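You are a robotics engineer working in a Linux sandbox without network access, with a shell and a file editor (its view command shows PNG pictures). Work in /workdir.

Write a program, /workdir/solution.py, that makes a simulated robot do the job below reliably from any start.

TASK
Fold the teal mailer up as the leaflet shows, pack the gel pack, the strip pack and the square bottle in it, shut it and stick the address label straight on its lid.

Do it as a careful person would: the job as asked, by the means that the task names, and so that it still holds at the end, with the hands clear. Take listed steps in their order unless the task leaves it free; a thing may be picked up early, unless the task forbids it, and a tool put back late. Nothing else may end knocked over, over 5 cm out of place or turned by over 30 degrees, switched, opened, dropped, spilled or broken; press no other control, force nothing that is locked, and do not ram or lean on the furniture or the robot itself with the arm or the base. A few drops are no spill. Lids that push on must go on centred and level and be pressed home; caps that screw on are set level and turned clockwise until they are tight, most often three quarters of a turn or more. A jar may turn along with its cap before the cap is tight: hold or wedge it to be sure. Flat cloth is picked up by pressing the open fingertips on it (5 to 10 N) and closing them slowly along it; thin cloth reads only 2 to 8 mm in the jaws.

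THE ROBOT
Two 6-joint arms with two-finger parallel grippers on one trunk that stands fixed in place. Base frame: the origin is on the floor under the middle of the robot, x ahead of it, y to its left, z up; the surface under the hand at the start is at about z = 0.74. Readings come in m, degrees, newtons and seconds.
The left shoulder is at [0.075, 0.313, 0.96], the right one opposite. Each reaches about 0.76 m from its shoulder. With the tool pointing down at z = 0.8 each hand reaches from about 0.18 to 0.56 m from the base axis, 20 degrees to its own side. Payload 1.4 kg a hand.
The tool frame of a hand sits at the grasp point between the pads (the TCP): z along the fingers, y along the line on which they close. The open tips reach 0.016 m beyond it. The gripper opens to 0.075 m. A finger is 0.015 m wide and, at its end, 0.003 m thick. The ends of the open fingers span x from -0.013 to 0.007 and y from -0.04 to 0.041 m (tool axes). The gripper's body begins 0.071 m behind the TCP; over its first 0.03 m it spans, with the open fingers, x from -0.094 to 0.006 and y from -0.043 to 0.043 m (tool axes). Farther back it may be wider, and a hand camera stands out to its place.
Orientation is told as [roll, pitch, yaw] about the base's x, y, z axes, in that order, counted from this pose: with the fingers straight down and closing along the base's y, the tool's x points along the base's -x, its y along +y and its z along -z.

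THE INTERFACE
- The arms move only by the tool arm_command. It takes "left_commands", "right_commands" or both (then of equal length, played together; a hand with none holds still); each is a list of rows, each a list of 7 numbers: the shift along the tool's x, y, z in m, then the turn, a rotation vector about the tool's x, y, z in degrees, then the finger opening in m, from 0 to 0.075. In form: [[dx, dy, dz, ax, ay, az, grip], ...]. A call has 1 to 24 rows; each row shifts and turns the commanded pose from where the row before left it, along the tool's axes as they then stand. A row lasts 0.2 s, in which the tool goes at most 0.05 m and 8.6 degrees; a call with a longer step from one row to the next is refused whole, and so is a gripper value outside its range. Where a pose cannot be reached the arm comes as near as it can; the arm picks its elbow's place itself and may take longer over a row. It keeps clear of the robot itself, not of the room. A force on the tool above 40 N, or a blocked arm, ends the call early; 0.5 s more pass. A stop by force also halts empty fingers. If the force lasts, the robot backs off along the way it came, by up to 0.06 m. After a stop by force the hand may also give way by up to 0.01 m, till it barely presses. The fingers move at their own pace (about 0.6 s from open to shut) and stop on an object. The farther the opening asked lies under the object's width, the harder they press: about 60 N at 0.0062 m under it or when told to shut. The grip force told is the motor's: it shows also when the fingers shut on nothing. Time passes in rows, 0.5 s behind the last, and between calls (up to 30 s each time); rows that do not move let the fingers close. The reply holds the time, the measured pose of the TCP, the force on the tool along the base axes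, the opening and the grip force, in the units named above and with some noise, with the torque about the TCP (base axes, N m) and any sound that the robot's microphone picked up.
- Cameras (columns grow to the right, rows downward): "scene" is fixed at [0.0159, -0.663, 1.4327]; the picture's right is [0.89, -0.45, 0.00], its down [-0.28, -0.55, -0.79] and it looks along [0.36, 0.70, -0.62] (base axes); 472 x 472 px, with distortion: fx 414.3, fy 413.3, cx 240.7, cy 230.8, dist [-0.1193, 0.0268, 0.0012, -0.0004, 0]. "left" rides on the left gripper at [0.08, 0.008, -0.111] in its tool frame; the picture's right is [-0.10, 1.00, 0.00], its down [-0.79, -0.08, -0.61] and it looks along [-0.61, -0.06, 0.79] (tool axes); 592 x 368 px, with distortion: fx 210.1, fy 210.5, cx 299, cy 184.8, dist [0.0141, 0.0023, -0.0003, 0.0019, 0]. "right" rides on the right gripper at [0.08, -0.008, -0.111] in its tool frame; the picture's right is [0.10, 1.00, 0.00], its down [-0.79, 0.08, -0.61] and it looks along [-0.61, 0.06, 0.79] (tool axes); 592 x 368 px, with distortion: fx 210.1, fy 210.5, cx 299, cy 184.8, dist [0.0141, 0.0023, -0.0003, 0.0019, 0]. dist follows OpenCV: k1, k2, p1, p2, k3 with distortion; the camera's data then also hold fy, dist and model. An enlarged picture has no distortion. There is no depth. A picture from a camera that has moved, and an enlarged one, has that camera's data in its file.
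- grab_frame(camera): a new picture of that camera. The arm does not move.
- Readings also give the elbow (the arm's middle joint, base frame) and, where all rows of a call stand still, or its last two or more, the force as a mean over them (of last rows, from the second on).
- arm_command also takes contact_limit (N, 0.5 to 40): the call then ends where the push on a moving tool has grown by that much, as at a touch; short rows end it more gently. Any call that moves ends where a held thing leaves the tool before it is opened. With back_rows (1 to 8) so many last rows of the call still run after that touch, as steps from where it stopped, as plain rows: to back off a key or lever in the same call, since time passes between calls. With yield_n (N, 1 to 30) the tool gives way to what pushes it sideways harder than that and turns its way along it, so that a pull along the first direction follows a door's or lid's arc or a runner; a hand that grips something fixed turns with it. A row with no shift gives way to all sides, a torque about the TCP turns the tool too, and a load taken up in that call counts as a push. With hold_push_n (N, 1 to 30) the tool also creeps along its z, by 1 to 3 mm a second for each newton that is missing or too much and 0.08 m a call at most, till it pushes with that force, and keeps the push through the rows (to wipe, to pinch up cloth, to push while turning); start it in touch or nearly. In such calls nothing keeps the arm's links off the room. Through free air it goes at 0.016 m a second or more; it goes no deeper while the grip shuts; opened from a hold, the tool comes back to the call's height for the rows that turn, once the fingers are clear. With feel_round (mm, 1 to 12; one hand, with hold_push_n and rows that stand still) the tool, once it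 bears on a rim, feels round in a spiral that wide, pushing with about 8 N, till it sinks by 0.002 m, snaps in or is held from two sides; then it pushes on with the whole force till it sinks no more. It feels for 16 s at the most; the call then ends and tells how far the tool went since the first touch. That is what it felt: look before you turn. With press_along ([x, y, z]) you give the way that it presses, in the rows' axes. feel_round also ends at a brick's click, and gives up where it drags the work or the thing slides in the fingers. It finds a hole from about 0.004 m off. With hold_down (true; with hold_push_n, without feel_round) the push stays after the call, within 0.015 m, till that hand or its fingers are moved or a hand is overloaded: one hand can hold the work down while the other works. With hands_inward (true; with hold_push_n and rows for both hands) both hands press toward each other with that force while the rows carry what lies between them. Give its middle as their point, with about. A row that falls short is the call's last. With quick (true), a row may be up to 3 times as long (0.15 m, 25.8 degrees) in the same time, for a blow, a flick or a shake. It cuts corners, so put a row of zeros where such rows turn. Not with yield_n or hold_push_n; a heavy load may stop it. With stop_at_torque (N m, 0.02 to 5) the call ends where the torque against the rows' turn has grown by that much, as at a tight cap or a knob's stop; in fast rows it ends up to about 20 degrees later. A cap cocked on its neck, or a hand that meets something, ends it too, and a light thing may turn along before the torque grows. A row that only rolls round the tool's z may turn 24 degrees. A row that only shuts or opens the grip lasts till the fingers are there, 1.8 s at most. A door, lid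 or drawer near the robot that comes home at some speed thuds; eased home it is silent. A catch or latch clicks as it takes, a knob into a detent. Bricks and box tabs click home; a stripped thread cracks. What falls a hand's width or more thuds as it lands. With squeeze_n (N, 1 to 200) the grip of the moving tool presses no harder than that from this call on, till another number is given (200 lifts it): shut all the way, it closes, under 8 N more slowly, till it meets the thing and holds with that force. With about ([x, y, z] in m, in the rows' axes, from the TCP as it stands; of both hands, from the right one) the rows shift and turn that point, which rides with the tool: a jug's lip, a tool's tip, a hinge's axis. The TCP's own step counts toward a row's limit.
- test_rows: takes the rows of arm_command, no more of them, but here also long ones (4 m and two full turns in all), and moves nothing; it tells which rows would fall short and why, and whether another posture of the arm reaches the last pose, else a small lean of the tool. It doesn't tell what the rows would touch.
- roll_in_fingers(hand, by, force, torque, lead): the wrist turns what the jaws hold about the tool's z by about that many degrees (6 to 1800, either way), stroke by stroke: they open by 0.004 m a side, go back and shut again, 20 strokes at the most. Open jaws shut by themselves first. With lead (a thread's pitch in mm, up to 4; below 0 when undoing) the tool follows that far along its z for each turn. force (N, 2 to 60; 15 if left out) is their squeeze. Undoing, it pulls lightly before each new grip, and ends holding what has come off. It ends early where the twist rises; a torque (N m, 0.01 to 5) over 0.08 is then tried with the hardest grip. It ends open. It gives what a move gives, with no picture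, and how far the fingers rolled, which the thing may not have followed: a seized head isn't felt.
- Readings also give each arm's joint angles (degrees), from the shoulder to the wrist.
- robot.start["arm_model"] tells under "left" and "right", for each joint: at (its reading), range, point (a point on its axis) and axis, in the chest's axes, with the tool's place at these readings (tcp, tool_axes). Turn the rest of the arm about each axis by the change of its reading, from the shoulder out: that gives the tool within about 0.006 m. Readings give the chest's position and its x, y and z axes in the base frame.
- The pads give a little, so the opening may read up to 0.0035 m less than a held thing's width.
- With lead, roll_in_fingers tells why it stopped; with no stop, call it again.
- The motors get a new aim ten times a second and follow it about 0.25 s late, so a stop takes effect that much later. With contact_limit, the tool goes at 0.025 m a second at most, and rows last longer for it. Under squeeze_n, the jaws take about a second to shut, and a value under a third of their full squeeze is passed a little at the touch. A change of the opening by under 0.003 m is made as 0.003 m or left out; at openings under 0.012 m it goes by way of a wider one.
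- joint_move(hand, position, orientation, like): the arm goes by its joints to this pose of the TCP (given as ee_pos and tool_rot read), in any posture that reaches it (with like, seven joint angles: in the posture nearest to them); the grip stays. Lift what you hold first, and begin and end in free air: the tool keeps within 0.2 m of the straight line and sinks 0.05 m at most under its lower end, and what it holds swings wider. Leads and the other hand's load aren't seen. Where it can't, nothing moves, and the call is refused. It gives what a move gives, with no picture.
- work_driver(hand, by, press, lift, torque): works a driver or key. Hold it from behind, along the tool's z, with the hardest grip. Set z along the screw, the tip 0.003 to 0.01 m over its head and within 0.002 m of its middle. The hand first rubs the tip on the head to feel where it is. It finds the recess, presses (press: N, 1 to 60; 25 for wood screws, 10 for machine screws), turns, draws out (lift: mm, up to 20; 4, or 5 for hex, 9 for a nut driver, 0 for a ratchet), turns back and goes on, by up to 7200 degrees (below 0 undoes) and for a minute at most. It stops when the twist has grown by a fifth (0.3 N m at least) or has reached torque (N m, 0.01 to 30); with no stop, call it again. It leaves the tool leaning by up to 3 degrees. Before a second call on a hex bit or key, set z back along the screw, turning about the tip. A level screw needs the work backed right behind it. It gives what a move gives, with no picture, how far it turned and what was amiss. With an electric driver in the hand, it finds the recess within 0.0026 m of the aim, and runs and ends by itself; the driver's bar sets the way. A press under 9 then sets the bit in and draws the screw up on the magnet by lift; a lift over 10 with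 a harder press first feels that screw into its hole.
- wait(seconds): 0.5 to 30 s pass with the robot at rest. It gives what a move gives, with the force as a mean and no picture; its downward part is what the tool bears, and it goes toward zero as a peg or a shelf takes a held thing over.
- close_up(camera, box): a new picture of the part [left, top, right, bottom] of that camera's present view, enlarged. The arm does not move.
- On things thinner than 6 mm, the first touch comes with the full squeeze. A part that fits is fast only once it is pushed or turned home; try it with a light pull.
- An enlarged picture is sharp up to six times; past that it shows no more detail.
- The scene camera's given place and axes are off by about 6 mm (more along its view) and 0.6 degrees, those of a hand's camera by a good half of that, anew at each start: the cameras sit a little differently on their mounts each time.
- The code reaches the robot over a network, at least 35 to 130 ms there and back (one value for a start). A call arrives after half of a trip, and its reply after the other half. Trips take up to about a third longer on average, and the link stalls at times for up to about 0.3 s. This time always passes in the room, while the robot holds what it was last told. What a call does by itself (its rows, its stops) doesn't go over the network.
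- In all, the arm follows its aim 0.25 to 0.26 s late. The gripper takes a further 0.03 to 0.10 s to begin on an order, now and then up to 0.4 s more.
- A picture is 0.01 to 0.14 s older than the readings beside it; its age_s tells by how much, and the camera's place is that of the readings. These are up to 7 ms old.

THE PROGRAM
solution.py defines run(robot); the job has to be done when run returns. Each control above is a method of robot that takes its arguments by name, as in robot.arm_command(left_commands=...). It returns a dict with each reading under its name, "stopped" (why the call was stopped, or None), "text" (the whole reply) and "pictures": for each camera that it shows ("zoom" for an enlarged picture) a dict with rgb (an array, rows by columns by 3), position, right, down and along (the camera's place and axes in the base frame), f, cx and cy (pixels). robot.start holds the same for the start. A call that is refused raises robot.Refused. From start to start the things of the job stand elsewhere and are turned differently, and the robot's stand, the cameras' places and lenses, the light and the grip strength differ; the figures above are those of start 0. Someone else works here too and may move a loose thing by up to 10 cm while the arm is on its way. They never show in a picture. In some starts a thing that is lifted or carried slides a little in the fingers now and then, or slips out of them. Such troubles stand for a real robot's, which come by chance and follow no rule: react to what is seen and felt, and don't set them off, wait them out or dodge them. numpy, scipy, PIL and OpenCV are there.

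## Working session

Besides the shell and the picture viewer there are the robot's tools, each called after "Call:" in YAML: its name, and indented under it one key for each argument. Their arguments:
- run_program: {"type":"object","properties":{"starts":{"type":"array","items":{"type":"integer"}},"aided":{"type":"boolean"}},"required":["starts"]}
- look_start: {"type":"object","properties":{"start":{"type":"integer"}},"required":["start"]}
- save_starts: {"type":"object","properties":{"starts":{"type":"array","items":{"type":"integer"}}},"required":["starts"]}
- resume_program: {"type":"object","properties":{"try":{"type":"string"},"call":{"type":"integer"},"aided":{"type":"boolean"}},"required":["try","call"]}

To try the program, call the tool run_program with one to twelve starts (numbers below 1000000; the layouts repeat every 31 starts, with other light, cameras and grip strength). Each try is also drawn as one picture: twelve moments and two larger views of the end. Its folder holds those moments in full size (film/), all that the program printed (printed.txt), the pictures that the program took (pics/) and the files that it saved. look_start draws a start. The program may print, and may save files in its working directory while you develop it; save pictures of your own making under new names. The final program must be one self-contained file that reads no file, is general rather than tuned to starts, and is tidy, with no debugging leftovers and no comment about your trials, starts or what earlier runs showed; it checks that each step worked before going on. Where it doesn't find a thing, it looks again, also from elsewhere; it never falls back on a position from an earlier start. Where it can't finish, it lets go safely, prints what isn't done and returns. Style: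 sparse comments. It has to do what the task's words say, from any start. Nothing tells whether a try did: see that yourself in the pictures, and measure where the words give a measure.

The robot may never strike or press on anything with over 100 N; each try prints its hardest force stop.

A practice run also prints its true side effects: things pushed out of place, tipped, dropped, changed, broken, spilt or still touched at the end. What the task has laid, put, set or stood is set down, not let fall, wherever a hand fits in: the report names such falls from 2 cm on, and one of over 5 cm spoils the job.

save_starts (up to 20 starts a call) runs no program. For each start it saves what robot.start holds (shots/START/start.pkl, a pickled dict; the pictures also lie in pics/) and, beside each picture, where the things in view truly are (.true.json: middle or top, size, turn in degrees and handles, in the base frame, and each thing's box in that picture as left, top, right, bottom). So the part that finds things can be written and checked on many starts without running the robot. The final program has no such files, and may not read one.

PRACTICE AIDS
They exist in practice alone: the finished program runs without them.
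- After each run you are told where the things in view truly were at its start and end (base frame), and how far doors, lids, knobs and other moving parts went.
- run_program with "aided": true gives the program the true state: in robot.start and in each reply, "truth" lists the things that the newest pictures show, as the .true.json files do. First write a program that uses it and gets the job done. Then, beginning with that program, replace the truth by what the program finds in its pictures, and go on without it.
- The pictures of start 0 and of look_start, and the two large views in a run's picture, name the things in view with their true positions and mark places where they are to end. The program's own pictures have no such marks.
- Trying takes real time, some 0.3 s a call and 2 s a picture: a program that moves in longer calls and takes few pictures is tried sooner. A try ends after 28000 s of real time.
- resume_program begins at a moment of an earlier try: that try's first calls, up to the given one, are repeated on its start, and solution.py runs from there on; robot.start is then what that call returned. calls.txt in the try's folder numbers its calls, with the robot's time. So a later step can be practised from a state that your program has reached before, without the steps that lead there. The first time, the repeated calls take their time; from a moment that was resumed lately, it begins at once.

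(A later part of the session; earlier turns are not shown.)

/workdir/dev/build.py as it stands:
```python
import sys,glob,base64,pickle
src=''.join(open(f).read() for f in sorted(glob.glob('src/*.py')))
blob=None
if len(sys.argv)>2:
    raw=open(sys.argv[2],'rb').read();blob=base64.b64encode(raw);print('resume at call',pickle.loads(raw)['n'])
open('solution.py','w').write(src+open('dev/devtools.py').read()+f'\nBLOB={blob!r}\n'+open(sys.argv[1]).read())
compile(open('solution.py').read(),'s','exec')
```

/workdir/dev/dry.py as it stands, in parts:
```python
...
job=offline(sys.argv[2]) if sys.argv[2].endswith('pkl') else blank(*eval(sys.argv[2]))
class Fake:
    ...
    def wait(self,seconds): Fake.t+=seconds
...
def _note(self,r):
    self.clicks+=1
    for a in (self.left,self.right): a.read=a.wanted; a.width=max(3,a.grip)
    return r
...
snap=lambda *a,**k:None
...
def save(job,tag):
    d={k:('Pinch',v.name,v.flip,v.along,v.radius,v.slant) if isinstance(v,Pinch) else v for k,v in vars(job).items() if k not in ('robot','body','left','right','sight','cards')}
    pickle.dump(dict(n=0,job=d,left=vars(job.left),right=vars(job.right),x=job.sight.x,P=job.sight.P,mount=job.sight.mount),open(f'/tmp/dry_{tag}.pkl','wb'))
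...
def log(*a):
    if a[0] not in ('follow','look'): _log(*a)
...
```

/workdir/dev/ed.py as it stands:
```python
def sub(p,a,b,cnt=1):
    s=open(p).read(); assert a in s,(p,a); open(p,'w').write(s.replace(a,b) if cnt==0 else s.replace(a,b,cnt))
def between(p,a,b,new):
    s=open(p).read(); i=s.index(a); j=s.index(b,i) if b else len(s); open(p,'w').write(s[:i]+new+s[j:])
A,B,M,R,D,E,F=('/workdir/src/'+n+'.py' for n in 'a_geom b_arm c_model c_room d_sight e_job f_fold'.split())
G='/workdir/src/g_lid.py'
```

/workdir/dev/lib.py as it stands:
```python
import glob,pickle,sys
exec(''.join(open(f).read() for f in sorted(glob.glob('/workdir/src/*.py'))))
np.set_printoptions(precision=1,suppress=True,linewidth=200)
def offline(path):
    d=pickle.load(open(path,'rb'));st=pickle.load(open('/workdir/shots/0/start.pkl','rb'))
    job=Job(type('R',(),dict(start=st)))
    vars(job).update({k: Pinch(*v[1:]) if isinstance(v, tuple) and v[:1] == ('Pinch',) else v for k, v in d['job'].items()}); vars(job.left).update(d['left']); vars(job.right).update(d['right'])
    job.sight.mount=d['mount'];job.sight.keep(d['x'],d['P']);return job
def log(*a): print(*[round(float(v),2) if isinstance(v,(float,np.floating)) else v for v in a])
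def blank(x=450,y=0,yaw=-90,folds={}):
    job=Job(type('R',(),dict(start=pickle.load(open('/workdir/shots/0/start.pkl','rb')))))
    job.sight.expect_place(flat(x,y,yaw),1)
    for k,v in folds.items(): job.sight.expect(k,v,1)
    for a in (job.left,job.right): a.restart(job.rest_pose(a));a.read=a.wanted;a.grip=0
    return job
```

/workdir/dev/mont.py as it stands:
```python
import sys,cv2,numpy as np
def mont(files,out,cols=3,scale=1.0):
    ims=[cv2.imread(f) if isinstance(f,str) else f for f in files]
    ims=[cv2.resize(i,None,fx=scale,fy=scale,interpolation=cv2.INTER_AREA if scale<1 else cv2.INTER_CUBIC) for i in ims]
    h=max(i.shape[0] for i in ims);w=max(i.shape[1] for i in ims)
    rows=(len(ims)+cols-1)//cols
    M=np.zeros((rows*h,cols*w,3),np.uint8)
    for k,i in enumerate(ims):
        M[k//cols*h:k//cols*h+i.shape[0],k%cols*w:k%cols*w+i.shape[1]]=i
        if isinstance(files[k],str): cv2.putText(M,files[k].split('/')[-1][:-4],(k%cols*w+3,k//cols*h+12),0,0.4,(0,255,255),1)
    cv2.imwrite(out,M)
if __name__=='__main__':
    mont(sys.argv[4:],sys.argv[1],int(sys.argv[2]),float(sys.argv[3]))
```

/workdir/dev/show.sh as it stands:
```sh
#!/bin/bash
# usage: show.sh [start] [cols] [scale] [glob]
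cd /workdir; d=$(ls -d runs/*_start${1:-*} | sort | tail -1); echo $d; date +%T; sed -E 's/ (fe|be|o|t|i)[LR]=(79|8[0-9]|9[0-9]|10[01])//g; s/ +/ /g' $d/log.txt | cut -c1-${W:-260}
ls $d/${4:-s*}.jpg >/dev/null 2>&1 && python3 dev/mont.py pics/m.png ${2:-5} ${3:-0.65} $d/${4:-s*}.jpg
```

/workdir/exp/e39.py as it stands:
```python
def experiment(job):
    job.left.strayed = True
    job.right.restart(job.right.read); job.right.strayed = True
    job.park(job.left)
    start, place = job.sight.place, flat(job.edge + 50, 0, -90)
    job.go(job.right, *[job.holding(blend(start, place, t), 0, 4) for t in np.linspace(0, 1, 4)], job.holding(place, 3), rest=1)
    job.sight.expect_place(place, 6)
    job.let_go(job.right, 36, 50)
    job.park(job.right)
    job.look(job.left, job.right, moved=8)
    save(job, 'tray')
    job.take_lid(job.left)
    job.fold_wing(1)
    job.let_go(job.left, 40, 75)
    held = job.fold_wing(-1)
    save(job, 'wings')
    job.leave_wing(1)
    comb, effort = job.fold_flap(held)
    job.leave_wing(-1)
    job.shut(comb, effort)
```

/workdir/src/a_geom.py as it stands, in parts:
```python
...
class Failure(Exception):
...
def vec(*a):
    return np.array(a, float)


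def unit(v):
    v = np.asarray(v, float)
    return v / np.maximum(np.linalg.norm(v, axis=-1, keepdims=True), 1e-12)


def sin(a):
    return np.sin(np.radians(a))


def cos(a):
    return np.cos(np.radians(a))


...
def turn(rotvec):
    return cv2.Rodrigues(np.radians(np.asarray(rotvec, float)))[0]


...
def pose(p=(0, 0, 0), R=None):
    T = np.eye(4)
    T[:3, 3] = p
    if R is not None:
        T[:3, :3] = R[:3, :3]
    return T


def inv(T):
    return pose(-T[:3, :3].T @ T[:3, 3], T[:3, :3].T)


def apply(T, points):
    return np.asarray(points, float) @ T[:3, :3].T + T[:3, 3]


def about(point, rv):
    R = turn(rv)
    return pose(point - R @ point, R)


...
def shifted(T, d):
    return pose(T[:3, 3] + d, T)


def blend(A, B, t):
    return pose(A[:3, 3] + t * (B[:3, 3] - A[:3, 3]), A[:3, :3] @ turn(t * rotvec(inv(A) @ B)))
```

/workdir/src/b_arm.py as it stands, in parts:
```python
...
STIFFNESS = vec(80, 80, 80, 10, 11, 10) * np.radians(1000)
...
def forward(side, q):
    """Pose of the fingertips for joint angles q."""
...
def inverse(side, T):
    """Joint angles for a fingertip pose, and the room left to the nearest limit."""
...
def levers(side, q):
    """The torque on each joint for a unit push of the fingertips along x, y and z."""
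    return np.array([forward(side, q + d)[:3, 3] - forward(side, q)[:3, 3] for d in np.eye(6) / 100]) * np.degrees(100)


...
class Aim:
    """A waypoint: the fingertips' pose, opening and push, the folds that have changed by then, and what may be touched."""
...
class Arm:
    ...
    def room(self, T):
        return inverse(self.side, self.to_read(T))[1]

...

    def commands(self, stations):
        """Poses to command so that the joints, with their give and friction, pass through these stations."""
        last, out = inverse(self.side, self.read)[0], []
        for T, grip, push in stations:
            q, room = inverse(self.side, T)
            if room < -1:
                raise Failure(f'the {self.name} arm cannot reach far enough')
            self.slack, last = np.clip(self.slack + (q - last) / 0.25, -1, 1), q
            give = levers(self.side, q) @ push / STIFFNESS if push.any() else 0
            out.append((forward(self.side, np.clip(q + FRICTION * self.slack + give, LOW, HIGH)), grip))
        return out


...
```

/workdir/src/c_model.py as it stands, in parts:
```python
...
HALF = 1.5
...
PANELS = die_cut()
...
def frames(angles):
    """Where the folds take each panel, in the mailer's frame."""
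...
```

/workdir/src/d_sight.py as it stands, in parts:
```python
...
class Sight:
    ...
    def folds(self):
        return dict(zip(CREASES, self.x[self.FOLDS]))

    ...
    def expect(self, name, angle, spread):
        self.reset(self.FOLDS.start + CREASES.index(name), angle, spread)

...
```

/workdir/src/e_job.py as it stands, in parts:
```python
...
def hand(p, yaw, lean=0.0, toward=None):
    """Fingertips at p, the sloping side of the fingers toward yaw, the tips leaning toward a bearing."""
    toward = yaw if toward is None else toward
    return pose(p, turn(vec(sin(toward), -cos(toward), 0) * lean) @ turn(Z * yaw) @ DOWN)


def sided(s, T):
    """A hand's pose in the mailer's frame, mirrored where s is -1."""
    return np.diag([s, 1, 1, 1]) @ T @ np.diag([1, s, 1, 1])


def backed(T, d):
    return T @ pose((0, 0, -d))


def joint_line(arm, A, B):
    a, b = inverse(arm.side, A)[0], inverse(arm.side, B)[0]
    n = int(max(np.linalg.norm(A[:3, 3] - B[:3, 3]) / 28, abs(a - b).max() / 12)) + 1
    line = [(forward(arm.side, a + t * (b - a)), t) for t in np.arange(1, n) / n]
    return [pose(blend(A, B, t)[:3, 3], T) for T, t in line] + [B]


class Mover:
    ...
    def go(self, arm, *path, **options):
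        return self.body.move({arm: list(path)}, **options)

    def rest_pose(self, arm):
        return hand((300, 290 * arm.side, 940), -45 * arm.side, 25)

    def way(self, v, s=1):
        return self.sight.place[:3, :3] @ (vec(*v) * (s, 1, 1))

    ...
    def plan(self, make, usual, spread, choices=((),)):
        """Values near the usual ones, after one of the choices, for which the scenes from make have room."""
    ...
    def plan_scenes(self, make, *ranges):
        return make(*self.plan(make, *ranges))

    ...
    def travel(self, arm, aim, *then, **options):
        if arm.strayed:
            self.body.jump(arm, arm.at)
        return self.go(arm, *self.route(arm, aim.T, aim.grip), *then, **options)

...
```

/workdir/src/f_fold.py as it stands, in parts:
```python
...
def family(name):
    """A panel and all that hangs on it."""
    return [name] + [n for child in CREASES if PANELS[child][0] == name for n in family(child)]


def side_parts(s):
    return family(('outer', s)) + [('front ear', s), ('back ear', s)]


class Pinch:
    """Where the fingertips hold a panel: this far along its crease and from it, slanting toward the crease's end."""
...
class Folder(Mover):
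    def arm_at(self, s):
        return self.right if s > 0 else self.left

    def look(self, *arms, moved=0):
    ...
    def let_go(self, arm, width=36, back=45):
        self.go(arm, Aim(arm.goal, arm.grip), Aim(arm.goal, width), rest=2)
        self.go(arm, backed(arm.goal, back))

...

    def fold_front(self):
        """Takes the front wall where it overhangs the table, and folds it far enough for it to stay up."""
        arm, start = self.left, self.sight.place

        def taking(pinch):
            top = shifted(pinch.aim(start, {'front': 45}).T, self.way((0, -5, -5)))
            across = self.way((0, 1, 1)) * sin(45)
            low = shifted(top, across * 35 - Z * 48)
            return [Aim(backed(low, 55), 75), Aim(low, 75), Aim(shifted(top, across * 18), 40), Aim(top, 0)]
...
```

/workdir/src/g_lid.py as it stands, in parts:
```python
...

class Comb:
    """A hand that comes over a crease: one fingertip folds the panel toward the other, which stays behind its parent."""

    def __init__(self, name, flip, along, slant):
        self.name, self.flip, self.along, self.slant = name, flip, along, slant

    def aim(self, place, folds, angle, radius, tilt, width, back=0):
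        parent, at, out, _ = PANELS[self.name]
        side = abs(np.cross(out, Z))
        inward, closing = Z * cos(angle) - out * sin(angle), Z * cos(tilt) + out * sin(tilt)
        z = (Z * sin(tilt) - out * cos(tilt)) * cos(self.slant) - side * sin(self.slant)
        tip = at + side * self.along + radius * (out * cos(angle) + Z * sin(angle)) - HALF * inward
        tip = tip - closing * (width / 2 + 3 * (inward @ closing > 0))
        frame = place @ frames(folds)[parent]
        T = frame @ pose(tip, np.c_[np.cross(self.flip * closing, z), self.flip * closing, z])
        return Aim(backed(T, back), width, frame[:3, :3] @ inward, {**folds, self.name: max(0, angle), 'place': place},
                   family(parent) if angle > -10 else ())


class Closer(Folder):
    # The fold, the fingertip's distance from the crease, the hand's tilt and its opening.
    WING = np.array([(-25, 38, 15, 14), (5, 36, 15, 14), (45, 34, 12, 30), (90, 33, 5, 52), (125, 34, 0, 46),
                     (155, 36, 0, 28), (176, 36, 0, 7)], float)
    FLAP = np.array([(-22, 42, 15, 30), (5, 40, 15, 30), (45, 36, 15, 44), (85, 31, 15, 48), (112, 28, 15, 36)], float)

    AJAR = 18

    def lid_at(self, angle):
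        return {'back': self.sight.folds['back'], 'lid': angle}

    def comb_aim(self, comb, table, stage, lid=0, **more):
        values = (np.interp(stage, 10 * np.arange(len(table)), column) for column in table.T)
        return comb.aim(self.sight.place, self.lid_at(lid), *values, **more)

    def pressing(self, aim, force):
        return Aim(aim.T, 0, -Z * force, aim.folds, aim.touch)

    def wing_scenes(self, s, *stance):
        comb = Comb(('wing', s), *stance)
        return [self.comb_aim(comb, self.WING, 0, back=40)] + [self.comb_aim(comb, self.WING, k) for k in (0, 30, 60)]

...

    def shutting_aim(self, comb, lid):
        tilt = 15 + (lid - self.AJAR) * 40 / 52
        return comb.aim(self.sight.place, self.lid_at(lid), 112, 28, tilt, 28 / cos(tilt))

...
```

View /workdir/pics/m.png

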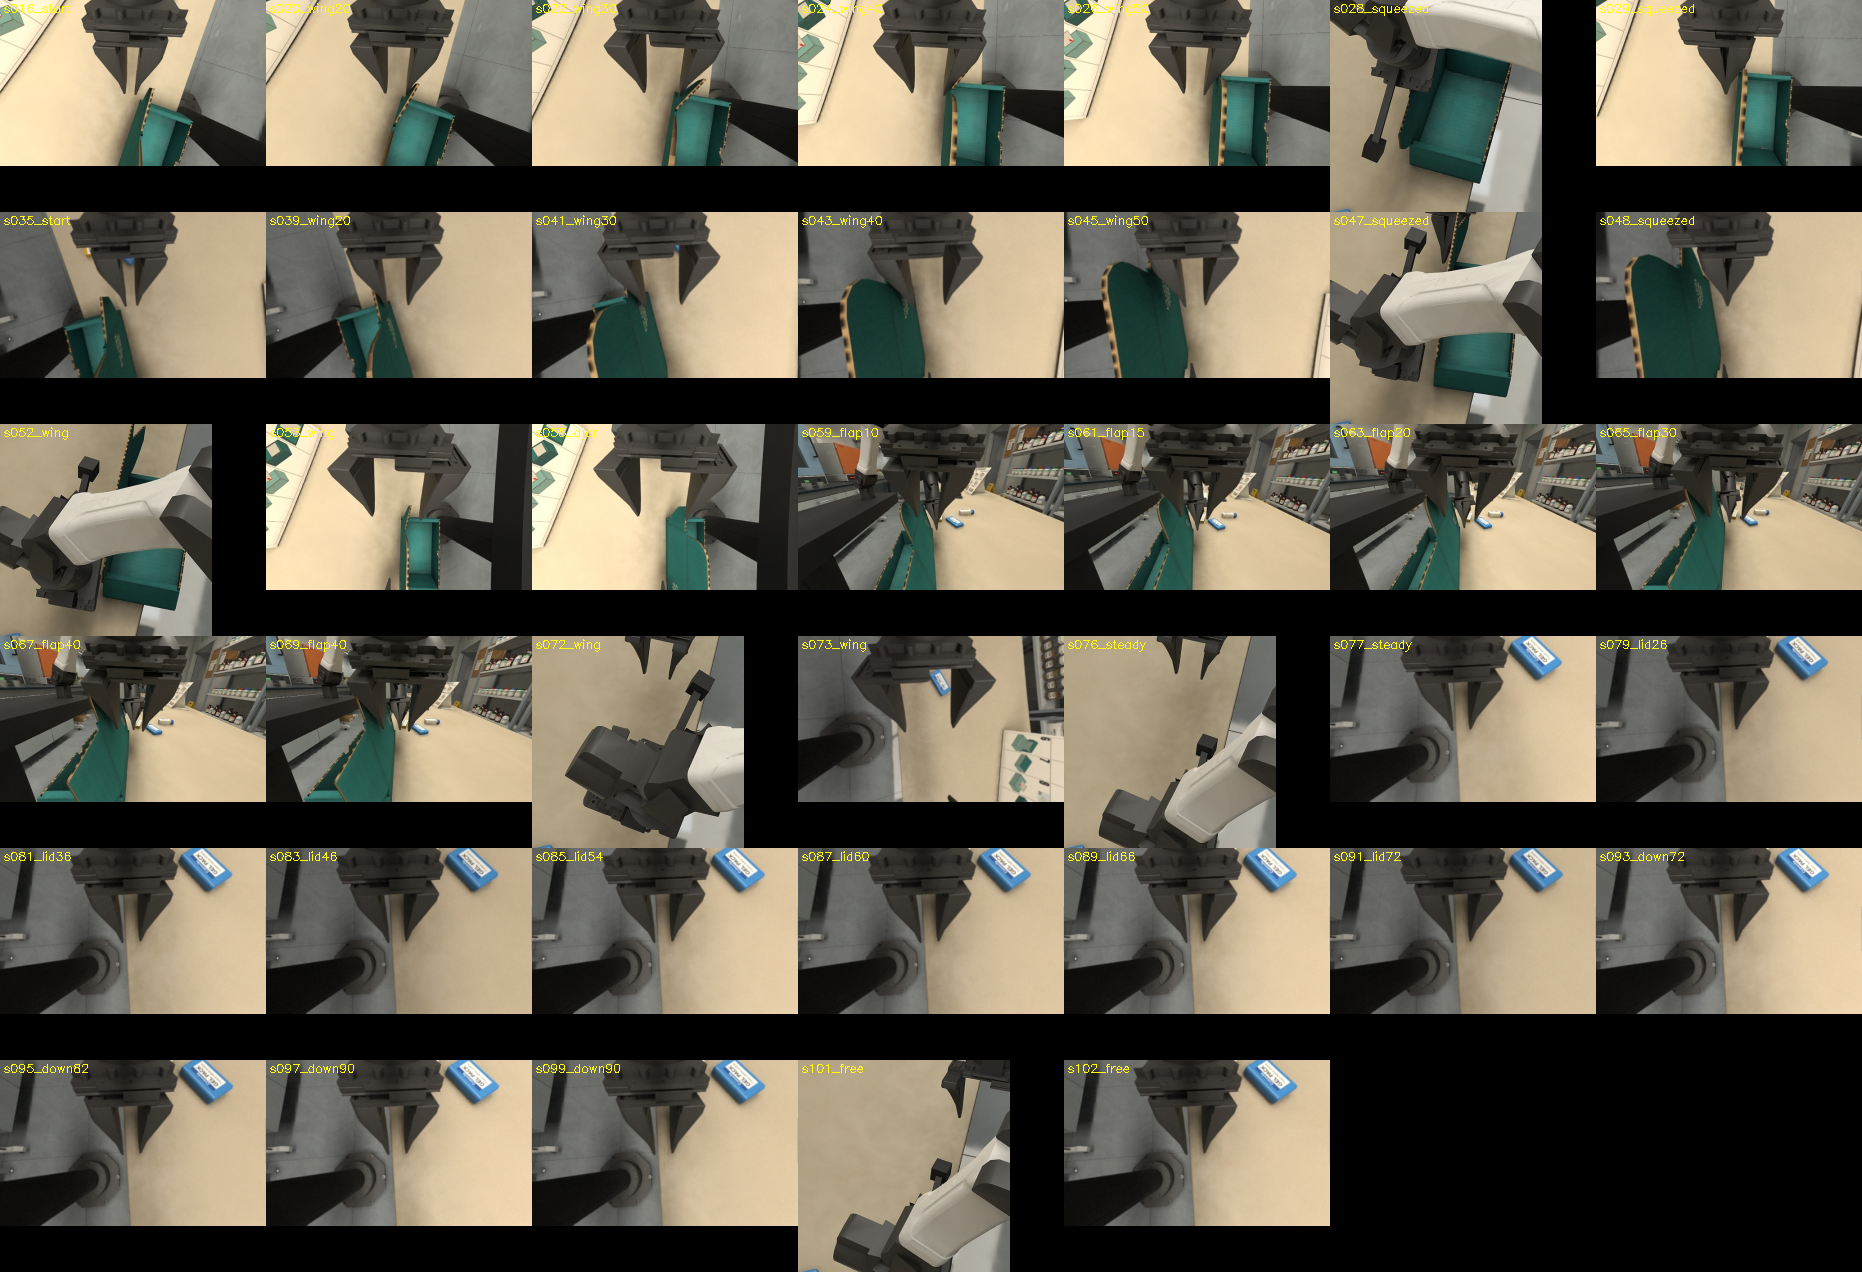

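```bash
cd /workdir && python3 - <<'E'
exec(open('dev/ed.py').read())
sub(B,'''    def commands(self, stations):''','''    def push_for(self, shift):
        """How much more push it takes to make up for this shift of the fingertips."""
        J = levers(self.side, inverse(self.side, self.read)[0])
        return np.linalg.solve(J.T @ (J / STIFFNESS[:, None]) * np.radians(1), shift)

    def commands(self, stations):''')
sub(F,'''    def fold_front(self):''','''    def steer(self, arm, aim_at, stops, effort, most, close=3.5, tries=3):
        """Goes through the stops against a crease, with as much push as it takes to get to each.

        The aims' pushes give the way in which the effort is expected.
        """
        aside = np.zeros(3)
        for stop in stops:
            for _ in range(tries):
                aim = aim_at(stop)
                ahead = unit(aim.push)
                aim.push = ahead * effort + aside
                self.go(arm, aim, speed=70)
                lag = (aim_at(stop).T - arm.at)[:3, 3]
                more = 0.8 * arm.push_for(lag)
                effort = float(np.clip(effort + more @ ahead, 0, most))
                aside += more - ahead * (more @ ahead)
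                aside *= min(1, most / 2 / (np.linalg.norm(aside) + 1e-9))
                if np.linalg.norm(lag) < close:
                    break
            log('steer', stop, _, self.sight.place[:3, :3].T @ lag, effort, self.sight.place[:3, :3].T @ aside)
            aside /= 2
        return effort

    def fold_front(self):''')
between(G,"class Comb:","    def shutting_aim",'''class Comb:
    """A hand that comes over a crease: one fingertip folds the panel toward the other, which stays behind the lid."""

    def __init__(self, name, flip, along, slant):
        self.name, self.flip, self.along, self.slant = name, flip, along, slant

    def aim(self, frame, angle, radius, tilt, width, back=0, **folds):
        _, at, out, _ = PANELS[self.name]
        side = abs(np.cross(out, Z))
        inward, closing = Z * cos(angle) - out * sin(angle), Z * cos(tilt) + out * sin(tilt)
        z = (Z * sin(tilt) - out * cos(tilt)) * cos(self.slant) - side * sin(self.slant)
        tip = at + side * self.along + radius * (out * cos(angle) + Z * sin(angle)) - HALF * inward
        tip = tip - closing * (width / 2 + 3 * (inward @ closing > 0))
        T = frame @ pose(tip, np.c_[np.cross(self.flip * closing, z), self.flip * closing, z])
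        return Aim(backed(T, back), width, frame[:3, :3] @ inward, {**folds, self.name: max(0, angle)},
                   family('lid') if angle > -10 else ())


class Closer(Folder):
    # The fold, the fingertip's distance from the crease, the hand's tilt and its opening.
    WING = np.array([(-25, 38, 15, 14), (5, 36, 15, 14), (45, 34, 12, 30), (90, 33, 5, 52), (125, 34, 0, 46),
                     (155, 36, 0, 28), (176, 36, 0, 7)], float)
    FLAP = np.array([(-22, 42, 15, 30), (5, 40, 15, 30), (45, 36, 15, 44), (85, 31, 15, 48), (112, 28, 15, 36)], float)

    AJAR = 18

    def lid_frame(self, angle):
        return self.sight.place @ frames({'back': self.sight.folds['back'], 'lid': angle})['lid']

    def hold_lid(self, arm, frame, inset, widths):
        """Checks the pinch on the lid and presses the mailer down with it; from now on the hand tells where the lid is."""
        if not widths[0] < arm.width < widths[1]:
            raise Failure('the fingers have missed the lid')
        frame = frame @ pose(Z * (apply(inv(frame), arm.at[:3, 3])[2] - HALF - inset))
        self.anchor = arm.name, inv(arm.at) @ frame
        self.go(arm, Aim(arm.at, 0, -Z * 12), rest=1)

    def held_lid(self):
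        return getattr(self, self.anchor[0]).at @ self.anchor[1]

    def comb_aim(self, comb, table, stage, frame, **more):
        return comb.aim(frame, *(np.interp(stage, 10 * np.arange(len(table)), column) for column in table.T), **more)

    def take_lid(self, arm):
        s, place = arm.side, self.sight.place

        def taking(flip, along, slant):
            pinch = Pinch('lid', flip, -s * along, 86, -s * slant)
            return [{arm: pinch.aim(place, {'back': self.sight.folds['back'], 'lid': 0}, 40, back=back)} for back in (75, 0)]

        before, there = (scene[arm] for scene in self.plan_scenes(taking, (55, 35), (20, 25), ((1,), (-1,))))
        self.travel(arm, before, there)
        self.go(arm, Aim(there.T, 0), rest=3)
        self.hold_lid(arm, self.lid_frame(0), 0, (1, 4.5))

    def fold_wing(self, s):
        """Folds a wing flat on the lid and keeps both pinched."""
        arm = self.arm_at(s)

        def combing(*stance):
            comb = Comb(('wing', s), *stance)
            return [{arm: self.comb_aim(comb, self.WING, stage, self.held_lid(), back=back)}
                    for stage, back in ((0, 40), (0, 0), (30, 0), (60, 0))]

        def aim_at(stage):
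            return self.comb_aim(comb, self.WING, stage, self.held_lid())

        stance = self.plan(combing, (172, 35), (10, 20), ((1,), (-1,)))
        comb = Comb(('wing', s), *stance)
        self.travel(arm, combing(*stance)[0][arm], aim_at(0).T)
        effort = 3
        for stages in ((10, 14), (20, 25, 30), (40, 50)):
            effort = self.steer(arm, aim_at, stages, effort, 7)
            snap(self, f'wing{stages[-1]}', (arm.name,), arm=arm)
        self.go(arm, Aim(arm.goal, 0), Aim(aim_at(60).T, 0), rest=3)
        snap(self, 'squeezed', ('scene', arm.name), arm=arm)
        self.sight.expect(('wing', s), 176, 3)
        self.hold_lid(arm, self.held_lid(), 2, (3.5, 11))
        return comb

    def leave_wing(self, s):
        arm = self.arm_at(s)
        self.go(arm, Aim(arm.at, 0), Aim(arm.at, 24), rest=2)
        ahead = self.way((0, -1, 0))
        self.go(arm, Aim(shifted(backed(arm.goal, 15), ahead * 12), 50), Aim(shifted(backed(arm.goal, 50), ahead * 20), 70),
                Aim(shifted(backed(arm.goal, 95), ahead * 20), 70), speed=80)
        self.sight.expect(('wing', s), 97, 8)
        snap(self, 'wing', ('scene', arm.name), arm=arm)

''')
open('exp/e40.py','w').write('''def experiment(job):
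    job.take_lid(job.left)
    job.fold_wing(1)
    job.let_go(job.left, 40, 75)
    held = job.fold_wing(-1)
    save(job, 'wings')
    job.robot.wait(seconds=15)
    job.leave_wing(1)
    job.leave_wing(-1)
    job.robot.wait(seconds=10)
    snap(job, 'end', ('scene', 'left', 'right'))
''')
E
sed -i 's/a.width=max(3,a.grip)/a.width=max(4,a.grip)/' dev/dry.py
python3 dev/dry.py exp/e40.py runs/063_start6/state_tray.pkl | grep -v steer; python3 dev/build.py exp/e40.py runs/063_start6/state_tray.pkl
```

```text
plan taking [-1. 55. 35.] [ 17. 177. 248.  17.  20.  50.] 0.55 
plan combing [ -1. 164.  54.] [  4. 103. 227.  10.  12.  50.] 0.1 
plan combing [  1. 164.  54.] [  5. 103. 232.  11.  13.  50.] 0.07 
route left 17.41 [ -1. 135. 283.  50.  15.  50.]
robot time 24 cpu 2.9
resume at call 227Traceback (most recent call last):
  File "/workdir/dev/dry.py", line 44, in <module>
    try: experiment(job)
         ~~~~~~~~~~^^^^^
  File "<string>", line 5, in experiment
  File "<string>", line 1383, in fold_wing
  File "<string>", line 913, in travel
  File "<string>", line 810, in go
  File "/workdir/dev/dry.py", line 29, in _mv
    return _move(self,paths,**k)
  File "<string>", line 248, in move
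  File "<string>", line 199, in commands
Failure: the left arm cannot reach far enough
```

```bash
cd /workdir && python3 - <<'E'
exec(open('dev/ed.py').read())
sub(E,'''    line = [(forward(arm.side, a + t * (b - a)), t) for t in np.arange(1, n) / n]
    return [pose(blend(A, B, t)[:3, 3], T) for T, t in line] + [B]''','''    swept = [forward(arm.side, a + t * (b - a)) for t in np.arange(1, n) / n]
    straight = [pose(p, T) for p, T in zip(np.linspace(A[:3, 3], B[:3, 3], n + 1)[1:], swept)]
    return (straight if all(arm.room(T) > 1 for T in straight) else swept) + [B]''')
E
python3 dev/dry.py exp/e40.py runs/063_start6/state_tray.pkl | grep -v steer; python3 dev/build.py exp/e40.py runs/063_start6/state_tray.pkl
```

```text
plan taking [-1. 55. 35.] [ 17. 177. 248.  17.  20.  50.] 0.55 
plan combing [ -1. 164.  54.] [  4. 103. 227.  10.  12.  50.] 0.1 
plan combing [  1. 164.  54.] [  5. 103. 232.  11.  13.  50.] 0.07 
robot time 76 cpu 1.9
resume at call 227
```

Call:
resume_program:
  try: "063_start6"
  call: 227
  aided: true

```text
start 6: the program ran to its end; ended at 451 s after 64 calls; force stops 0; side effects: none; picture: runs/064_start6/film.png
truly, at the start (base frame, m): teal mailer middle [0.43, -0.059, 0.741], turned -93.0 degrees; gel pack middle [0.517, 0.254, 0.748], turned 119.0 degrees; teal mailer inside top [0.434, -0.059, 0.743], turned -93.0 degrees; strip pack middle [0.413, 0.264, 0.748], turned 61.0 degrees; square bottle middle [0.606, 0.359, 0.755], turned 9.0 degrees; address label middle [0.503, -0.371, 0.815], turned -95.0 degrees; teal mailer right front ear middle [0.343, -0.173, 0.741], turned to -0.0 degrees (shut 90.0, open 0.0); teal mailer front wall middle [0.348, -0.055, 0.741], turned to -0.0 degrees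 (shut 90.0, open 0.0); teal mailer right outer wall middle [0.424, -0.186, 0.741], turned to -0.0 degrees (shut 90.0, open 0.0); teal mailer right wall top middle [0.422, -0.218, 0.741], turned to 0.0 degrees (shut 90.0, open 0.0); teal mailer right inner wall middle [0.421, -0.25, 0.741], turned to 0.0 degrees (shut 90.0, open 0.0); teal mailer left front ear middle [0.354, 0.064, 0.741], turned to -0.0 degrees (shut 90.0, open 0.0); teal mailer right back ear middle [0.506, -0.181, 0.741], turned to 0.0 degrees (shut 90.0, open 0.0); teal mailer back wall middle [0.513, -0.063, 0.741], turned to -0.0 degrees (shut 90.0, open 0.0); teal mailer left outer wall middle [0.436, 0.069, 0.741], turned to -0.0 degrees (shut 90.0, open 0.0); teal mailer left wall top middle [0.438, 0.101, 0.741], turned to 0.0 degrees (shut 90.0, open 0.0)
truly, at the end (base frame, m): teal mailer middle [0.408, -0.001, 0.741], turned -91.0 degrees; gel pack middle [0.516, 0.255, 0.748], turned 120.0 degrees; teal mailer inside top [0.412, -0.001, 0.743], turned -91.0 degrees; strip pack middle [0.442, 0.304, 0.748], turned 81.0 degrees; square bottle middle [0.606, 0.359, 0.755], turned 9.0 degrees; address label middle [0.503, -0.371, 0.815], turned -95.0 degrees; teal mailer right lid wing middle [0.44, -0.083, 0.852], turned to 103.4 degrees (shut 90.0, open 0.0); teal mailer left lid wing middle [0.442, 0.081, 0.852], turned to 103.6 degrees (shut 90.0, open 0.0); teal mailer tuck flap middle [0.461, -0.001, 0.93], turned to -0.2 degrees (shut 90.0, open 0.0); teal mailer right wall top middle [0.407, -0.096, 0.8], turned to 80.2 degrees (shut 90.0, open 0.0); teal mailer left wall top middle [0.409, 0.095, 0.8], turned to 79.5 degrees (shut 90.0, open 0.0); teal mailer lid middle [0.461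, -0.001, 0.852], turned to 0.2 degrees (shut 90.0, open 0.0); teal mailer right inner wall middle [0.407, -0.092, 0.772], turned to 99.0 degrees (shut 90.0, open 0.0); teal mailer right back ear middle [0.437, -0.096, 0.769], turned to 89.5 degrees (shut 90.0, open 0.0); teal mailer right outer wall middle [0.407, -0.099, 0.771], turned to 89.6 degrees (shut 90.0, open 0.0); teal mailer left inner wall middle [0.409, 0.091, 0.772], turned to 99.7 degrees (shut 90.0, open 0.0)
truly, parts that move: teal mailer right front ear turns from 90 (shut) to 0 (open) degrees: -0 at the start, -0 to 89.5 on the way, 89.5 at the end; teal mailer front wall turns from 90 (shut) to 0 (open) degrees: -0 at the start, -0 to 89.4 on the way, 89.4 at the end; teal mailer right outer wall turns from 90 (shut) to 0 (open) degrees: -0 at the start, -0 to 90 on the way, 89.6 at the end; teal mailer right wall top turns from 90 (shut) to 0 (open) degrees: 0 at the start, 0 to 80.3 on the way, 80.2 at the end; teal mailer right inner wall turns from 90 (shut) to 0 (open) degrees: 0 at the start, 0 to 100.1 on the way, 99 at the end; teal mailer left front ear turns from 90 (shut) to 0 (open) degrees: -0 at the start, -0 to 89.5 on the way, 89.5 at the end; teal mailer right back ear turns from 90 (shut) to 0 (open) degrees: 0 at the start, 0 to 89.5 on the way, 89.5 at the end; teal mailer back wall turns from 90 (shut) to 0 (open) degrees: -0 at the start, -0 to 90.3 on the way, 90.3 at the end
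```

```bash
cd /workdir && W=190 dev/show.sh 6 6 0.5
```

```text
runs/064_start6
00:41:09
[1] plan taking [-1. 55. 35.] [ 17. 177. 248. 17. 20. 50.] 0.55 
[4] plan combing [ -1. 162. 53.] [ 4. 94. 226. 10. 11. 50.] 0.09 
[8] steer 10 2 [-0.7 2.1 1.3] 1.47 [0.8 0. 1.9]
[10] steer 14 1 [-1.4 -2.8 0.2] 2.58 [0.2 0.1 0.9]
[11] wing14 [0.4, 0.005, 0.742] -91.0 t0 wR=12 wL=-1 lid=-2 back=89 | r at [116.9 59. 105.6] goal [115.5 57. 105.8] F [-1.8 -2. 0.7] w 20.4
[13] steer 20 1 [0.2 1.7 0.6] 3.43 [-0.4 0.4 -0.2]
[16] steer 25 2 [ 0.4 2.6 -0.7] 1.41 [-0.3 0.6 1.1]
[18] steer 30 1 [1.1 2.6 1. ] 1.98 [-0.2 0.3 0.6]
[19] wing30 [0.399, 0.005, 0.742] -91.0 t0 wR=99 wL=-1 lid=-2 back=90 | r at [ 83.3 44.3 105.3] goal [ 84.3 46.9 106.3] F [-2.4 0. 0.2] w 52.3
[20] steer 40 0 [-1.5 -2.1 1.8] 1.8 [-0.2 -0.3 0.4]
[21] steer 50 0 [-1.6 0.9 -1. ] 2.49 [-0.6 -0.4 -0.4]
[22] wing50 [0.401, 0.004, 0.745] -91.0 t3 wR=157 wL=-1 lid=2 back=90 | r at [ 54.8 54.8 107.5] goal [ 53.3 52.2 106.5] F [-2.4 1.6 -0.9] w 28.5
[25] squeezed [0.4, 0.005, 0.745] -91.0 t4 wR=172 wL=-1 lid=2 back=90 | r at [ 53.4 53.7 107.4] goal [ 49.4 57.8 106.4] F [-2.7 1.1 -1.2] w 6.8
[28] plan combing [ 1. 169. 50.] [ 6. 94. 227. 12. 9. 50.] 0.0 
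[32] steer 10 1 [-1.1 0.4 2.7] 3.18 [-1.5 -0.1 1.6]
[33] steer 14 0 [ 0.6 -1.3 2.4] 3.4 [-1. -0.1 1.3]
[34] wing14 [0.396, 0.003, 0.742] -89.0 t0 wR=172 wL=25 lid=-2 | l at [-117.5 47.1 107.4] goal [-117.2 47.3 109. ] F [ 0.6 -2.8 1.3] w 19.7
[37] steer 20 2 [-1.4 0. -2. ] 1.64 [0.4 0.4 0.3]
[38] steer 25 0 [ 1.6 -1.7 2.2] 1.88 [ 0.1 -0. 0.6]
[41] steer 30 2 [-1.4 -0.6 -1. ] 1.07 [0. 0.5 0.1]
[42] wing30 [0.397, 0.004, 0.742] -90.0 t1 wR=172 wL=104 lid=-2 | l at [-84.3 41.6 110.8] goal [-85.5 40.7 109.6] F [0.3 0.4 0.7] w 51.7
[44] steer 40 1 [ 0.4 -0. 2.4] 1.61 [ 0.1 -0.1 0.7]
[46] steer 50 1 [-0.5 -1.2 -1.4] 2.3 [ 1.1 -0.5 -0.6]
[47] wing50 [0.4, 0.005, 0.744] -91.0 t3 wR=172 wL=155 lid=1 | l at [-54.1 51.7 110.5] goal [-54.6 50. 109.2] F [ 2.3 0.6 -0.6] w 27.8
[50] squeezed [0.398, 0.004, 0.744] -90.0 t2 wR=172 wL=172 | l at [-53.3 51.3 110.5] goal [-50.8 52.6 109.1] F [ 1.8 0.1 -1.1] w 7.1
[51] SAVED wings
[56] wing [0.399, 0.004, 0.743] -90.0 t2 wL=172 wR=104 back=90 | r at [112.8 33. 178.5] goal [111.6 34.2 181. ] F [ 0.9 -0. 1.6] w 70.4
[60] wing [0.408, -0.001, 0.741] -91.0 t0 wR=103 wL=104 | l at [-116.8 33.3 179.6] goal [-116. 33.2 180.9] F [-1. -0.2 1.7] w 70.1
[64] end [0.408, -0.001, 0.741] -91.0 t0 wR=103 wL=104 | 
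[64] real 141.63 cpu 2.9
```

View /workdir/pics/m.png

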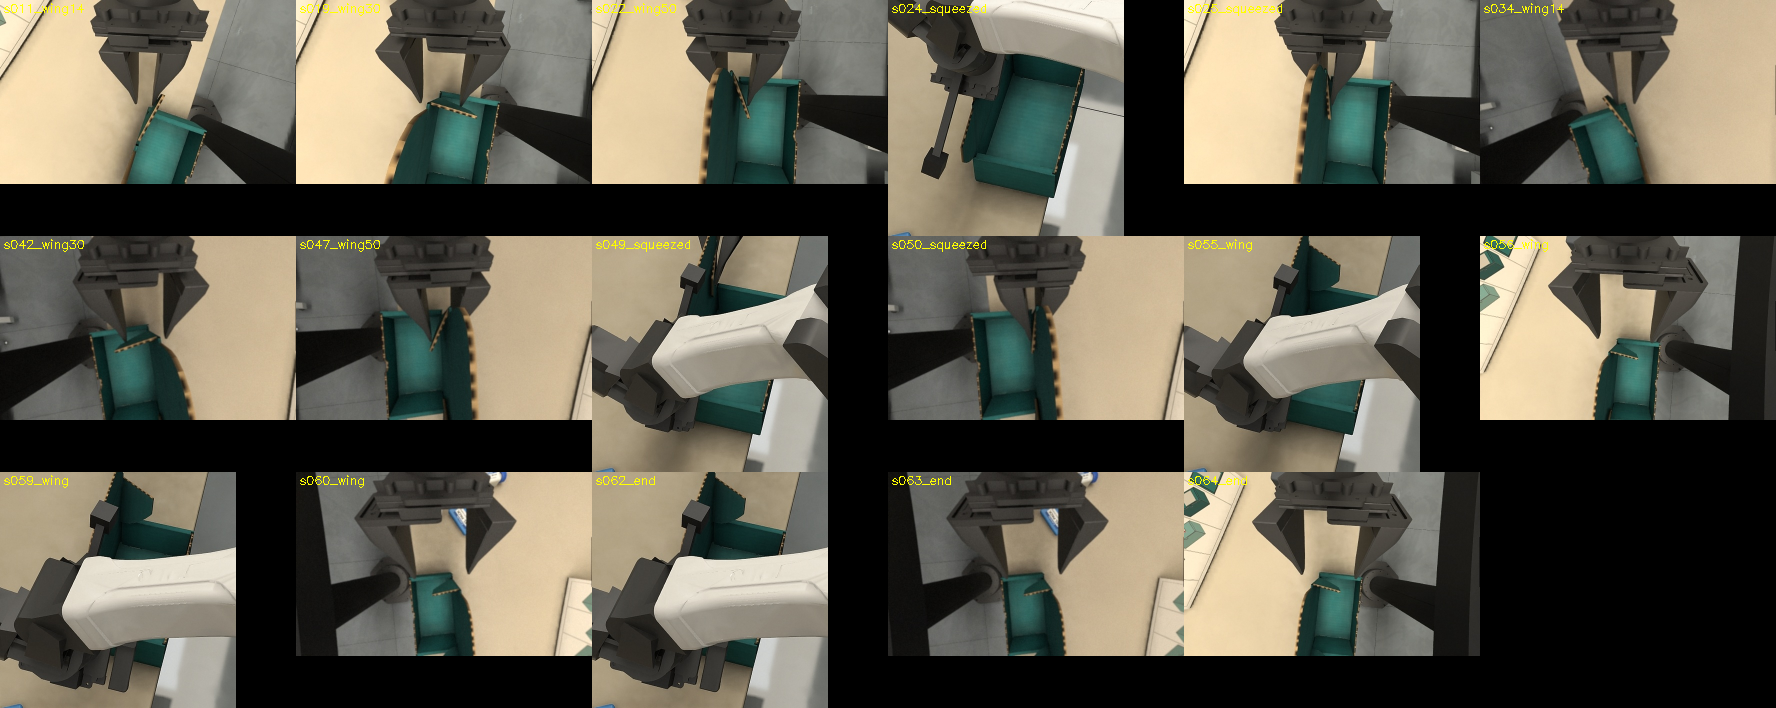

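```bash
cd /workdir && python3 - <<'E'
exec(open('dev/ed.py').read())
between(G,"    def shutting_aim","class Job",'''    def shutting_aim(self, comb, lid):
        tilt = 15 + (lid - self.AJAR) * 40 / 52
        frame = self.lid_frame(lid)
        aim = comb.aim(frame, 112, 28, tilt, 28 / cos(tilt), lid=lid)
        aim.push = unit(aim.push + frame[:3, 2] * 0.7)
        return aim

    def fold_flap(self):
        arm, holder, upright = self.right, self.left, self.held_lid()
        swung = [upright @ about(vec(0, 112, HALF), X * a) @ inv(self.anchor[1]) for a in (self.AJAR / 2, self.AJAR)]
        self.go(holder, *[Aim(T, 0, -Z * 12) for T in swung], speed=60, rest=1)
        self.sight.expect('lid', self.AJAR, 4)
        snap(self, 'ajar', ('right',), arm=self.left)

        def aim_at(stage):
            return self.comb_aim(comb, self.FLAP, stage, self.held_lid())

        def combing(*stance):
            comb = Comb('flap', *stance)
            aims = [self.comb_aim(comb, self.FLAP, k, self.held_lid(), back=back) for k, back in ((0, 20), (0, 0), (40, 0))]
            return [{arm: aim} for aim in aims] + [{arm: self.shutting_aim(comb, 70), holder: Aim(self.rest_pose(holder), 0)}]

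        stance = self.plan(combing, (20, 15), (25, 25), ((1,), (-1,)))
        comb = Comb('flap', *stance)
        self.travel(arm, combing(*stance)[0][arm], aim_at(0).T)
        effort = 4
        for stages in ((10, 14), (20, 25), (30, 40)):
            effort = self.steer(arm, aim_at, stages, effort, 9)
            snap(self, f'flap{stages[-1]}', (arm.name,), arm=arm)
        self.sight.expect('flap', 110, 6)
        return comb, effort

    def shut(self, comb, effort):
        arm, holder = self.right, self.left
        self.look(holder, moved=8)
        place = self.sight.place

        def steadying(y, yaw, lean, toward):
            T = place @ sided(-1, hand((99, y, 60), yaw, lean, toward))
            return [{holder: Aim(T, 24, -Z * 12, touch=side_parts(-1)), arm: self.shutting_aim(comb, lid)} for lid in (self.AJAR, 70)]

        held = self.plan_scenes(steadying, (-15, 0, 35, 180), (20, 15, 10, 25))[0][holder]
        self.travel(holder, Aim(shifted(held.T, self.way((-15, 0, 25))), 24), shifted(held.T, Z * 6))
        self.go(holder, Aim(held.T, 24, -Z * 2), Aim(held.T, 24, -Z * 4), held, speed=25)
        snap(self, 'steady', ('scene', 'left'), arm=holder)
        for lid in (26, 36, 46, 54, 60, 66, 72):
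            effort = self.steer(arm, lambda lid: self.shutting_aim(comb, lid), (lid,), effort, 9)
            snap(self, f'lid{lid}', ('left',), arm=arm)
        save(self, 'tucked')
        for lid, y, lean, width, push in ((72, 0, 0, 75, 2), (82, -10, 0, 75, 3), (90, -20, 0, 75, 4), (90, -35, 0, 75, 8)):
            tip = vec(comb.along, y, 61 + (54 - y) * np.tan(np.radians(90 - lid)))
            R = turn(X * -15) @ place[:3, :3].T @ self.shutting_aim(comb, 70).T[:3, :3]
            self.go(arm, Aim(place @ pose(tip - Y * (width / 2 + 1.5), R), width, -Z * push), speed=50, rest=1)
            snap(self, f'down{lid}', ('left',), arm=arm)
        self.go(arm, shifted(arm.goal, Z * 60), rest=3)
        snap(self, 'free', ('scene', 'left'), arm=arm)


''')
open('exp/e41.py','w').write('''def experiment(job):
    job.leave_wing(1)
    comb, effort = job.fold_flap()
    job.leave_wing(-1)
    job.shut(comb, effort)
''')
E
python3 dev/dry.py exp/e41.py runs/064_start6/state_wings.pkl | grep -v steer; python3 dev/build.py exp/e41.py runs/064_start6/state_wings.pkl
```

```text
plan combing [ 1. 34. 21.] [  9. 106.  93.  50.  10.  11.] 0.22 2r.arms=11
plan steadying [-15.   0.  35. 180.] [ 16.  58. 134.  40.   7.  50.] 0.0 
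robot time 40 cpu 1.0
resume at call 278
```

Call:
resume_program:
  try: "064_start6"
  call: 278
  aided: true

```text
start 6: the program ran to its end; ended at 473 s after 65 calls; force stops 0; side effects: wj mailer on the floor; picture: runs/065_start6/film.png
truly, at the start (base frame, m): teal mailer middle [0.43, -0.059, 0.741], turned -93.0 degrees; gel pack middle [0.517, 0.254, 0.748], turned 119.0 degrees; teal mailer inside top [0.434, -0.059, 0.743], turned -93.0 degrees; strip pack middle [0.413, 0.264, 0.748], turned 61.0 degrees; square bottle middle [0.606, 0.359, 0.755], turned 9.0 degrees; address label middle [0.503, -0.371, 0.815], turned -95.0 degrees; teal mailer right front ear middle [0.343, -0.173, 0.741], turned to -0.0 degrees (shut 90.0, open 0.0); teal mailer front wall middle [0.348, -0.055, 0.741], turned to -0.0 degrees (shut 90.0, open 0.0); teal mailer right outer wall middle [0.424, -0.186, 0.741], turned to -0.0 degrees (shut 90.0, open 0.0); teal mailer right wall top middle [0.422, -0.218, 0.741], turned to 0.0 degrees (shut 90.0, open 0.0); teal mailer right inner wall middle [0.421, -0.25, 0.741], turned to 0.0 degrees (shut 90.0, open 0.0); teal mailer left front ear middle [0.354, 0.064, 0.741], turned to -0.0 degrees (shut 90.0, open 0.0); teal mailer right back ear middle [0.506, -0.181, 0.741], turned to 0.0 degrees (shut 90.0, open 0.0); teal mailer back wall middle [0.513, -0.063, 0.741], turned to -0.0 degrees (shut 90.0, open 0.0); teal mailer left outer wall middle [0.436, 0.069, 0.741], turned to -0.0 degrees (shut 90.0, open 0.0); teal mailer left wall top middle [0.438, 0.101, 0.741], turned to 0.0 degrees (shut 90.0, open 0.0)
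truly, at the end (base frame, m): gel pack middle [0.516, 0.255, 0.748], turned 120.0 degrees; strip pack middle [0.442, 0.304, 0.748], turned 81.0 degrees; square bottle middle [0.606, 0.359, 0.755], turned 9.0 degrees; address label middle [0.503, -0.371, 0.815], turned -95.0 degrees; label feeder middle [0.54, -0.374, 0.777], turned -95.0 degrees
truly, parts that move: teal mailer right front ear turns from 90 (shut) to 0 (open) degrees: -0 at the start, -0 to -0 on the way, -0 at the end; teal mailer front wall turns from 90 (shut) to 0 (open) degrees: -0 at the start, -0 to 89.5 on the way, 89.5 at the end; teal mailer right outer wall turns from 90 (shut) to 0 (open) degrees: -0 at the start, -0 to 89.6 on the way, 89.6 at the end; teal mailer right wall top turns from 90 (shut) to 0 (open) degrees: 0 at the start, 0 to 80.2 on the way, 80.2 at the end; teal mailer right inner wall turns from 90 (shut) to 0 (open) degrees: 0 at the start, 0 to 99 on the way, 99 at the end; teal mailer left front ear turns from 90 (shut) to 0 (open) degrees: -0 at the start, -0 to 89.5 on the way, 89.5 at the end; teal mailer right back ear turns from 90 (shut) to 0 (open) degrees: 0 at the start, 0 to 89.5 on the way, 89.5 at the end; teal mailer back wall turns from 90 (shut) to 0 (open) degrees: -0 at the start, -0 to 91.3 on the way, 91.3 at the end
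```

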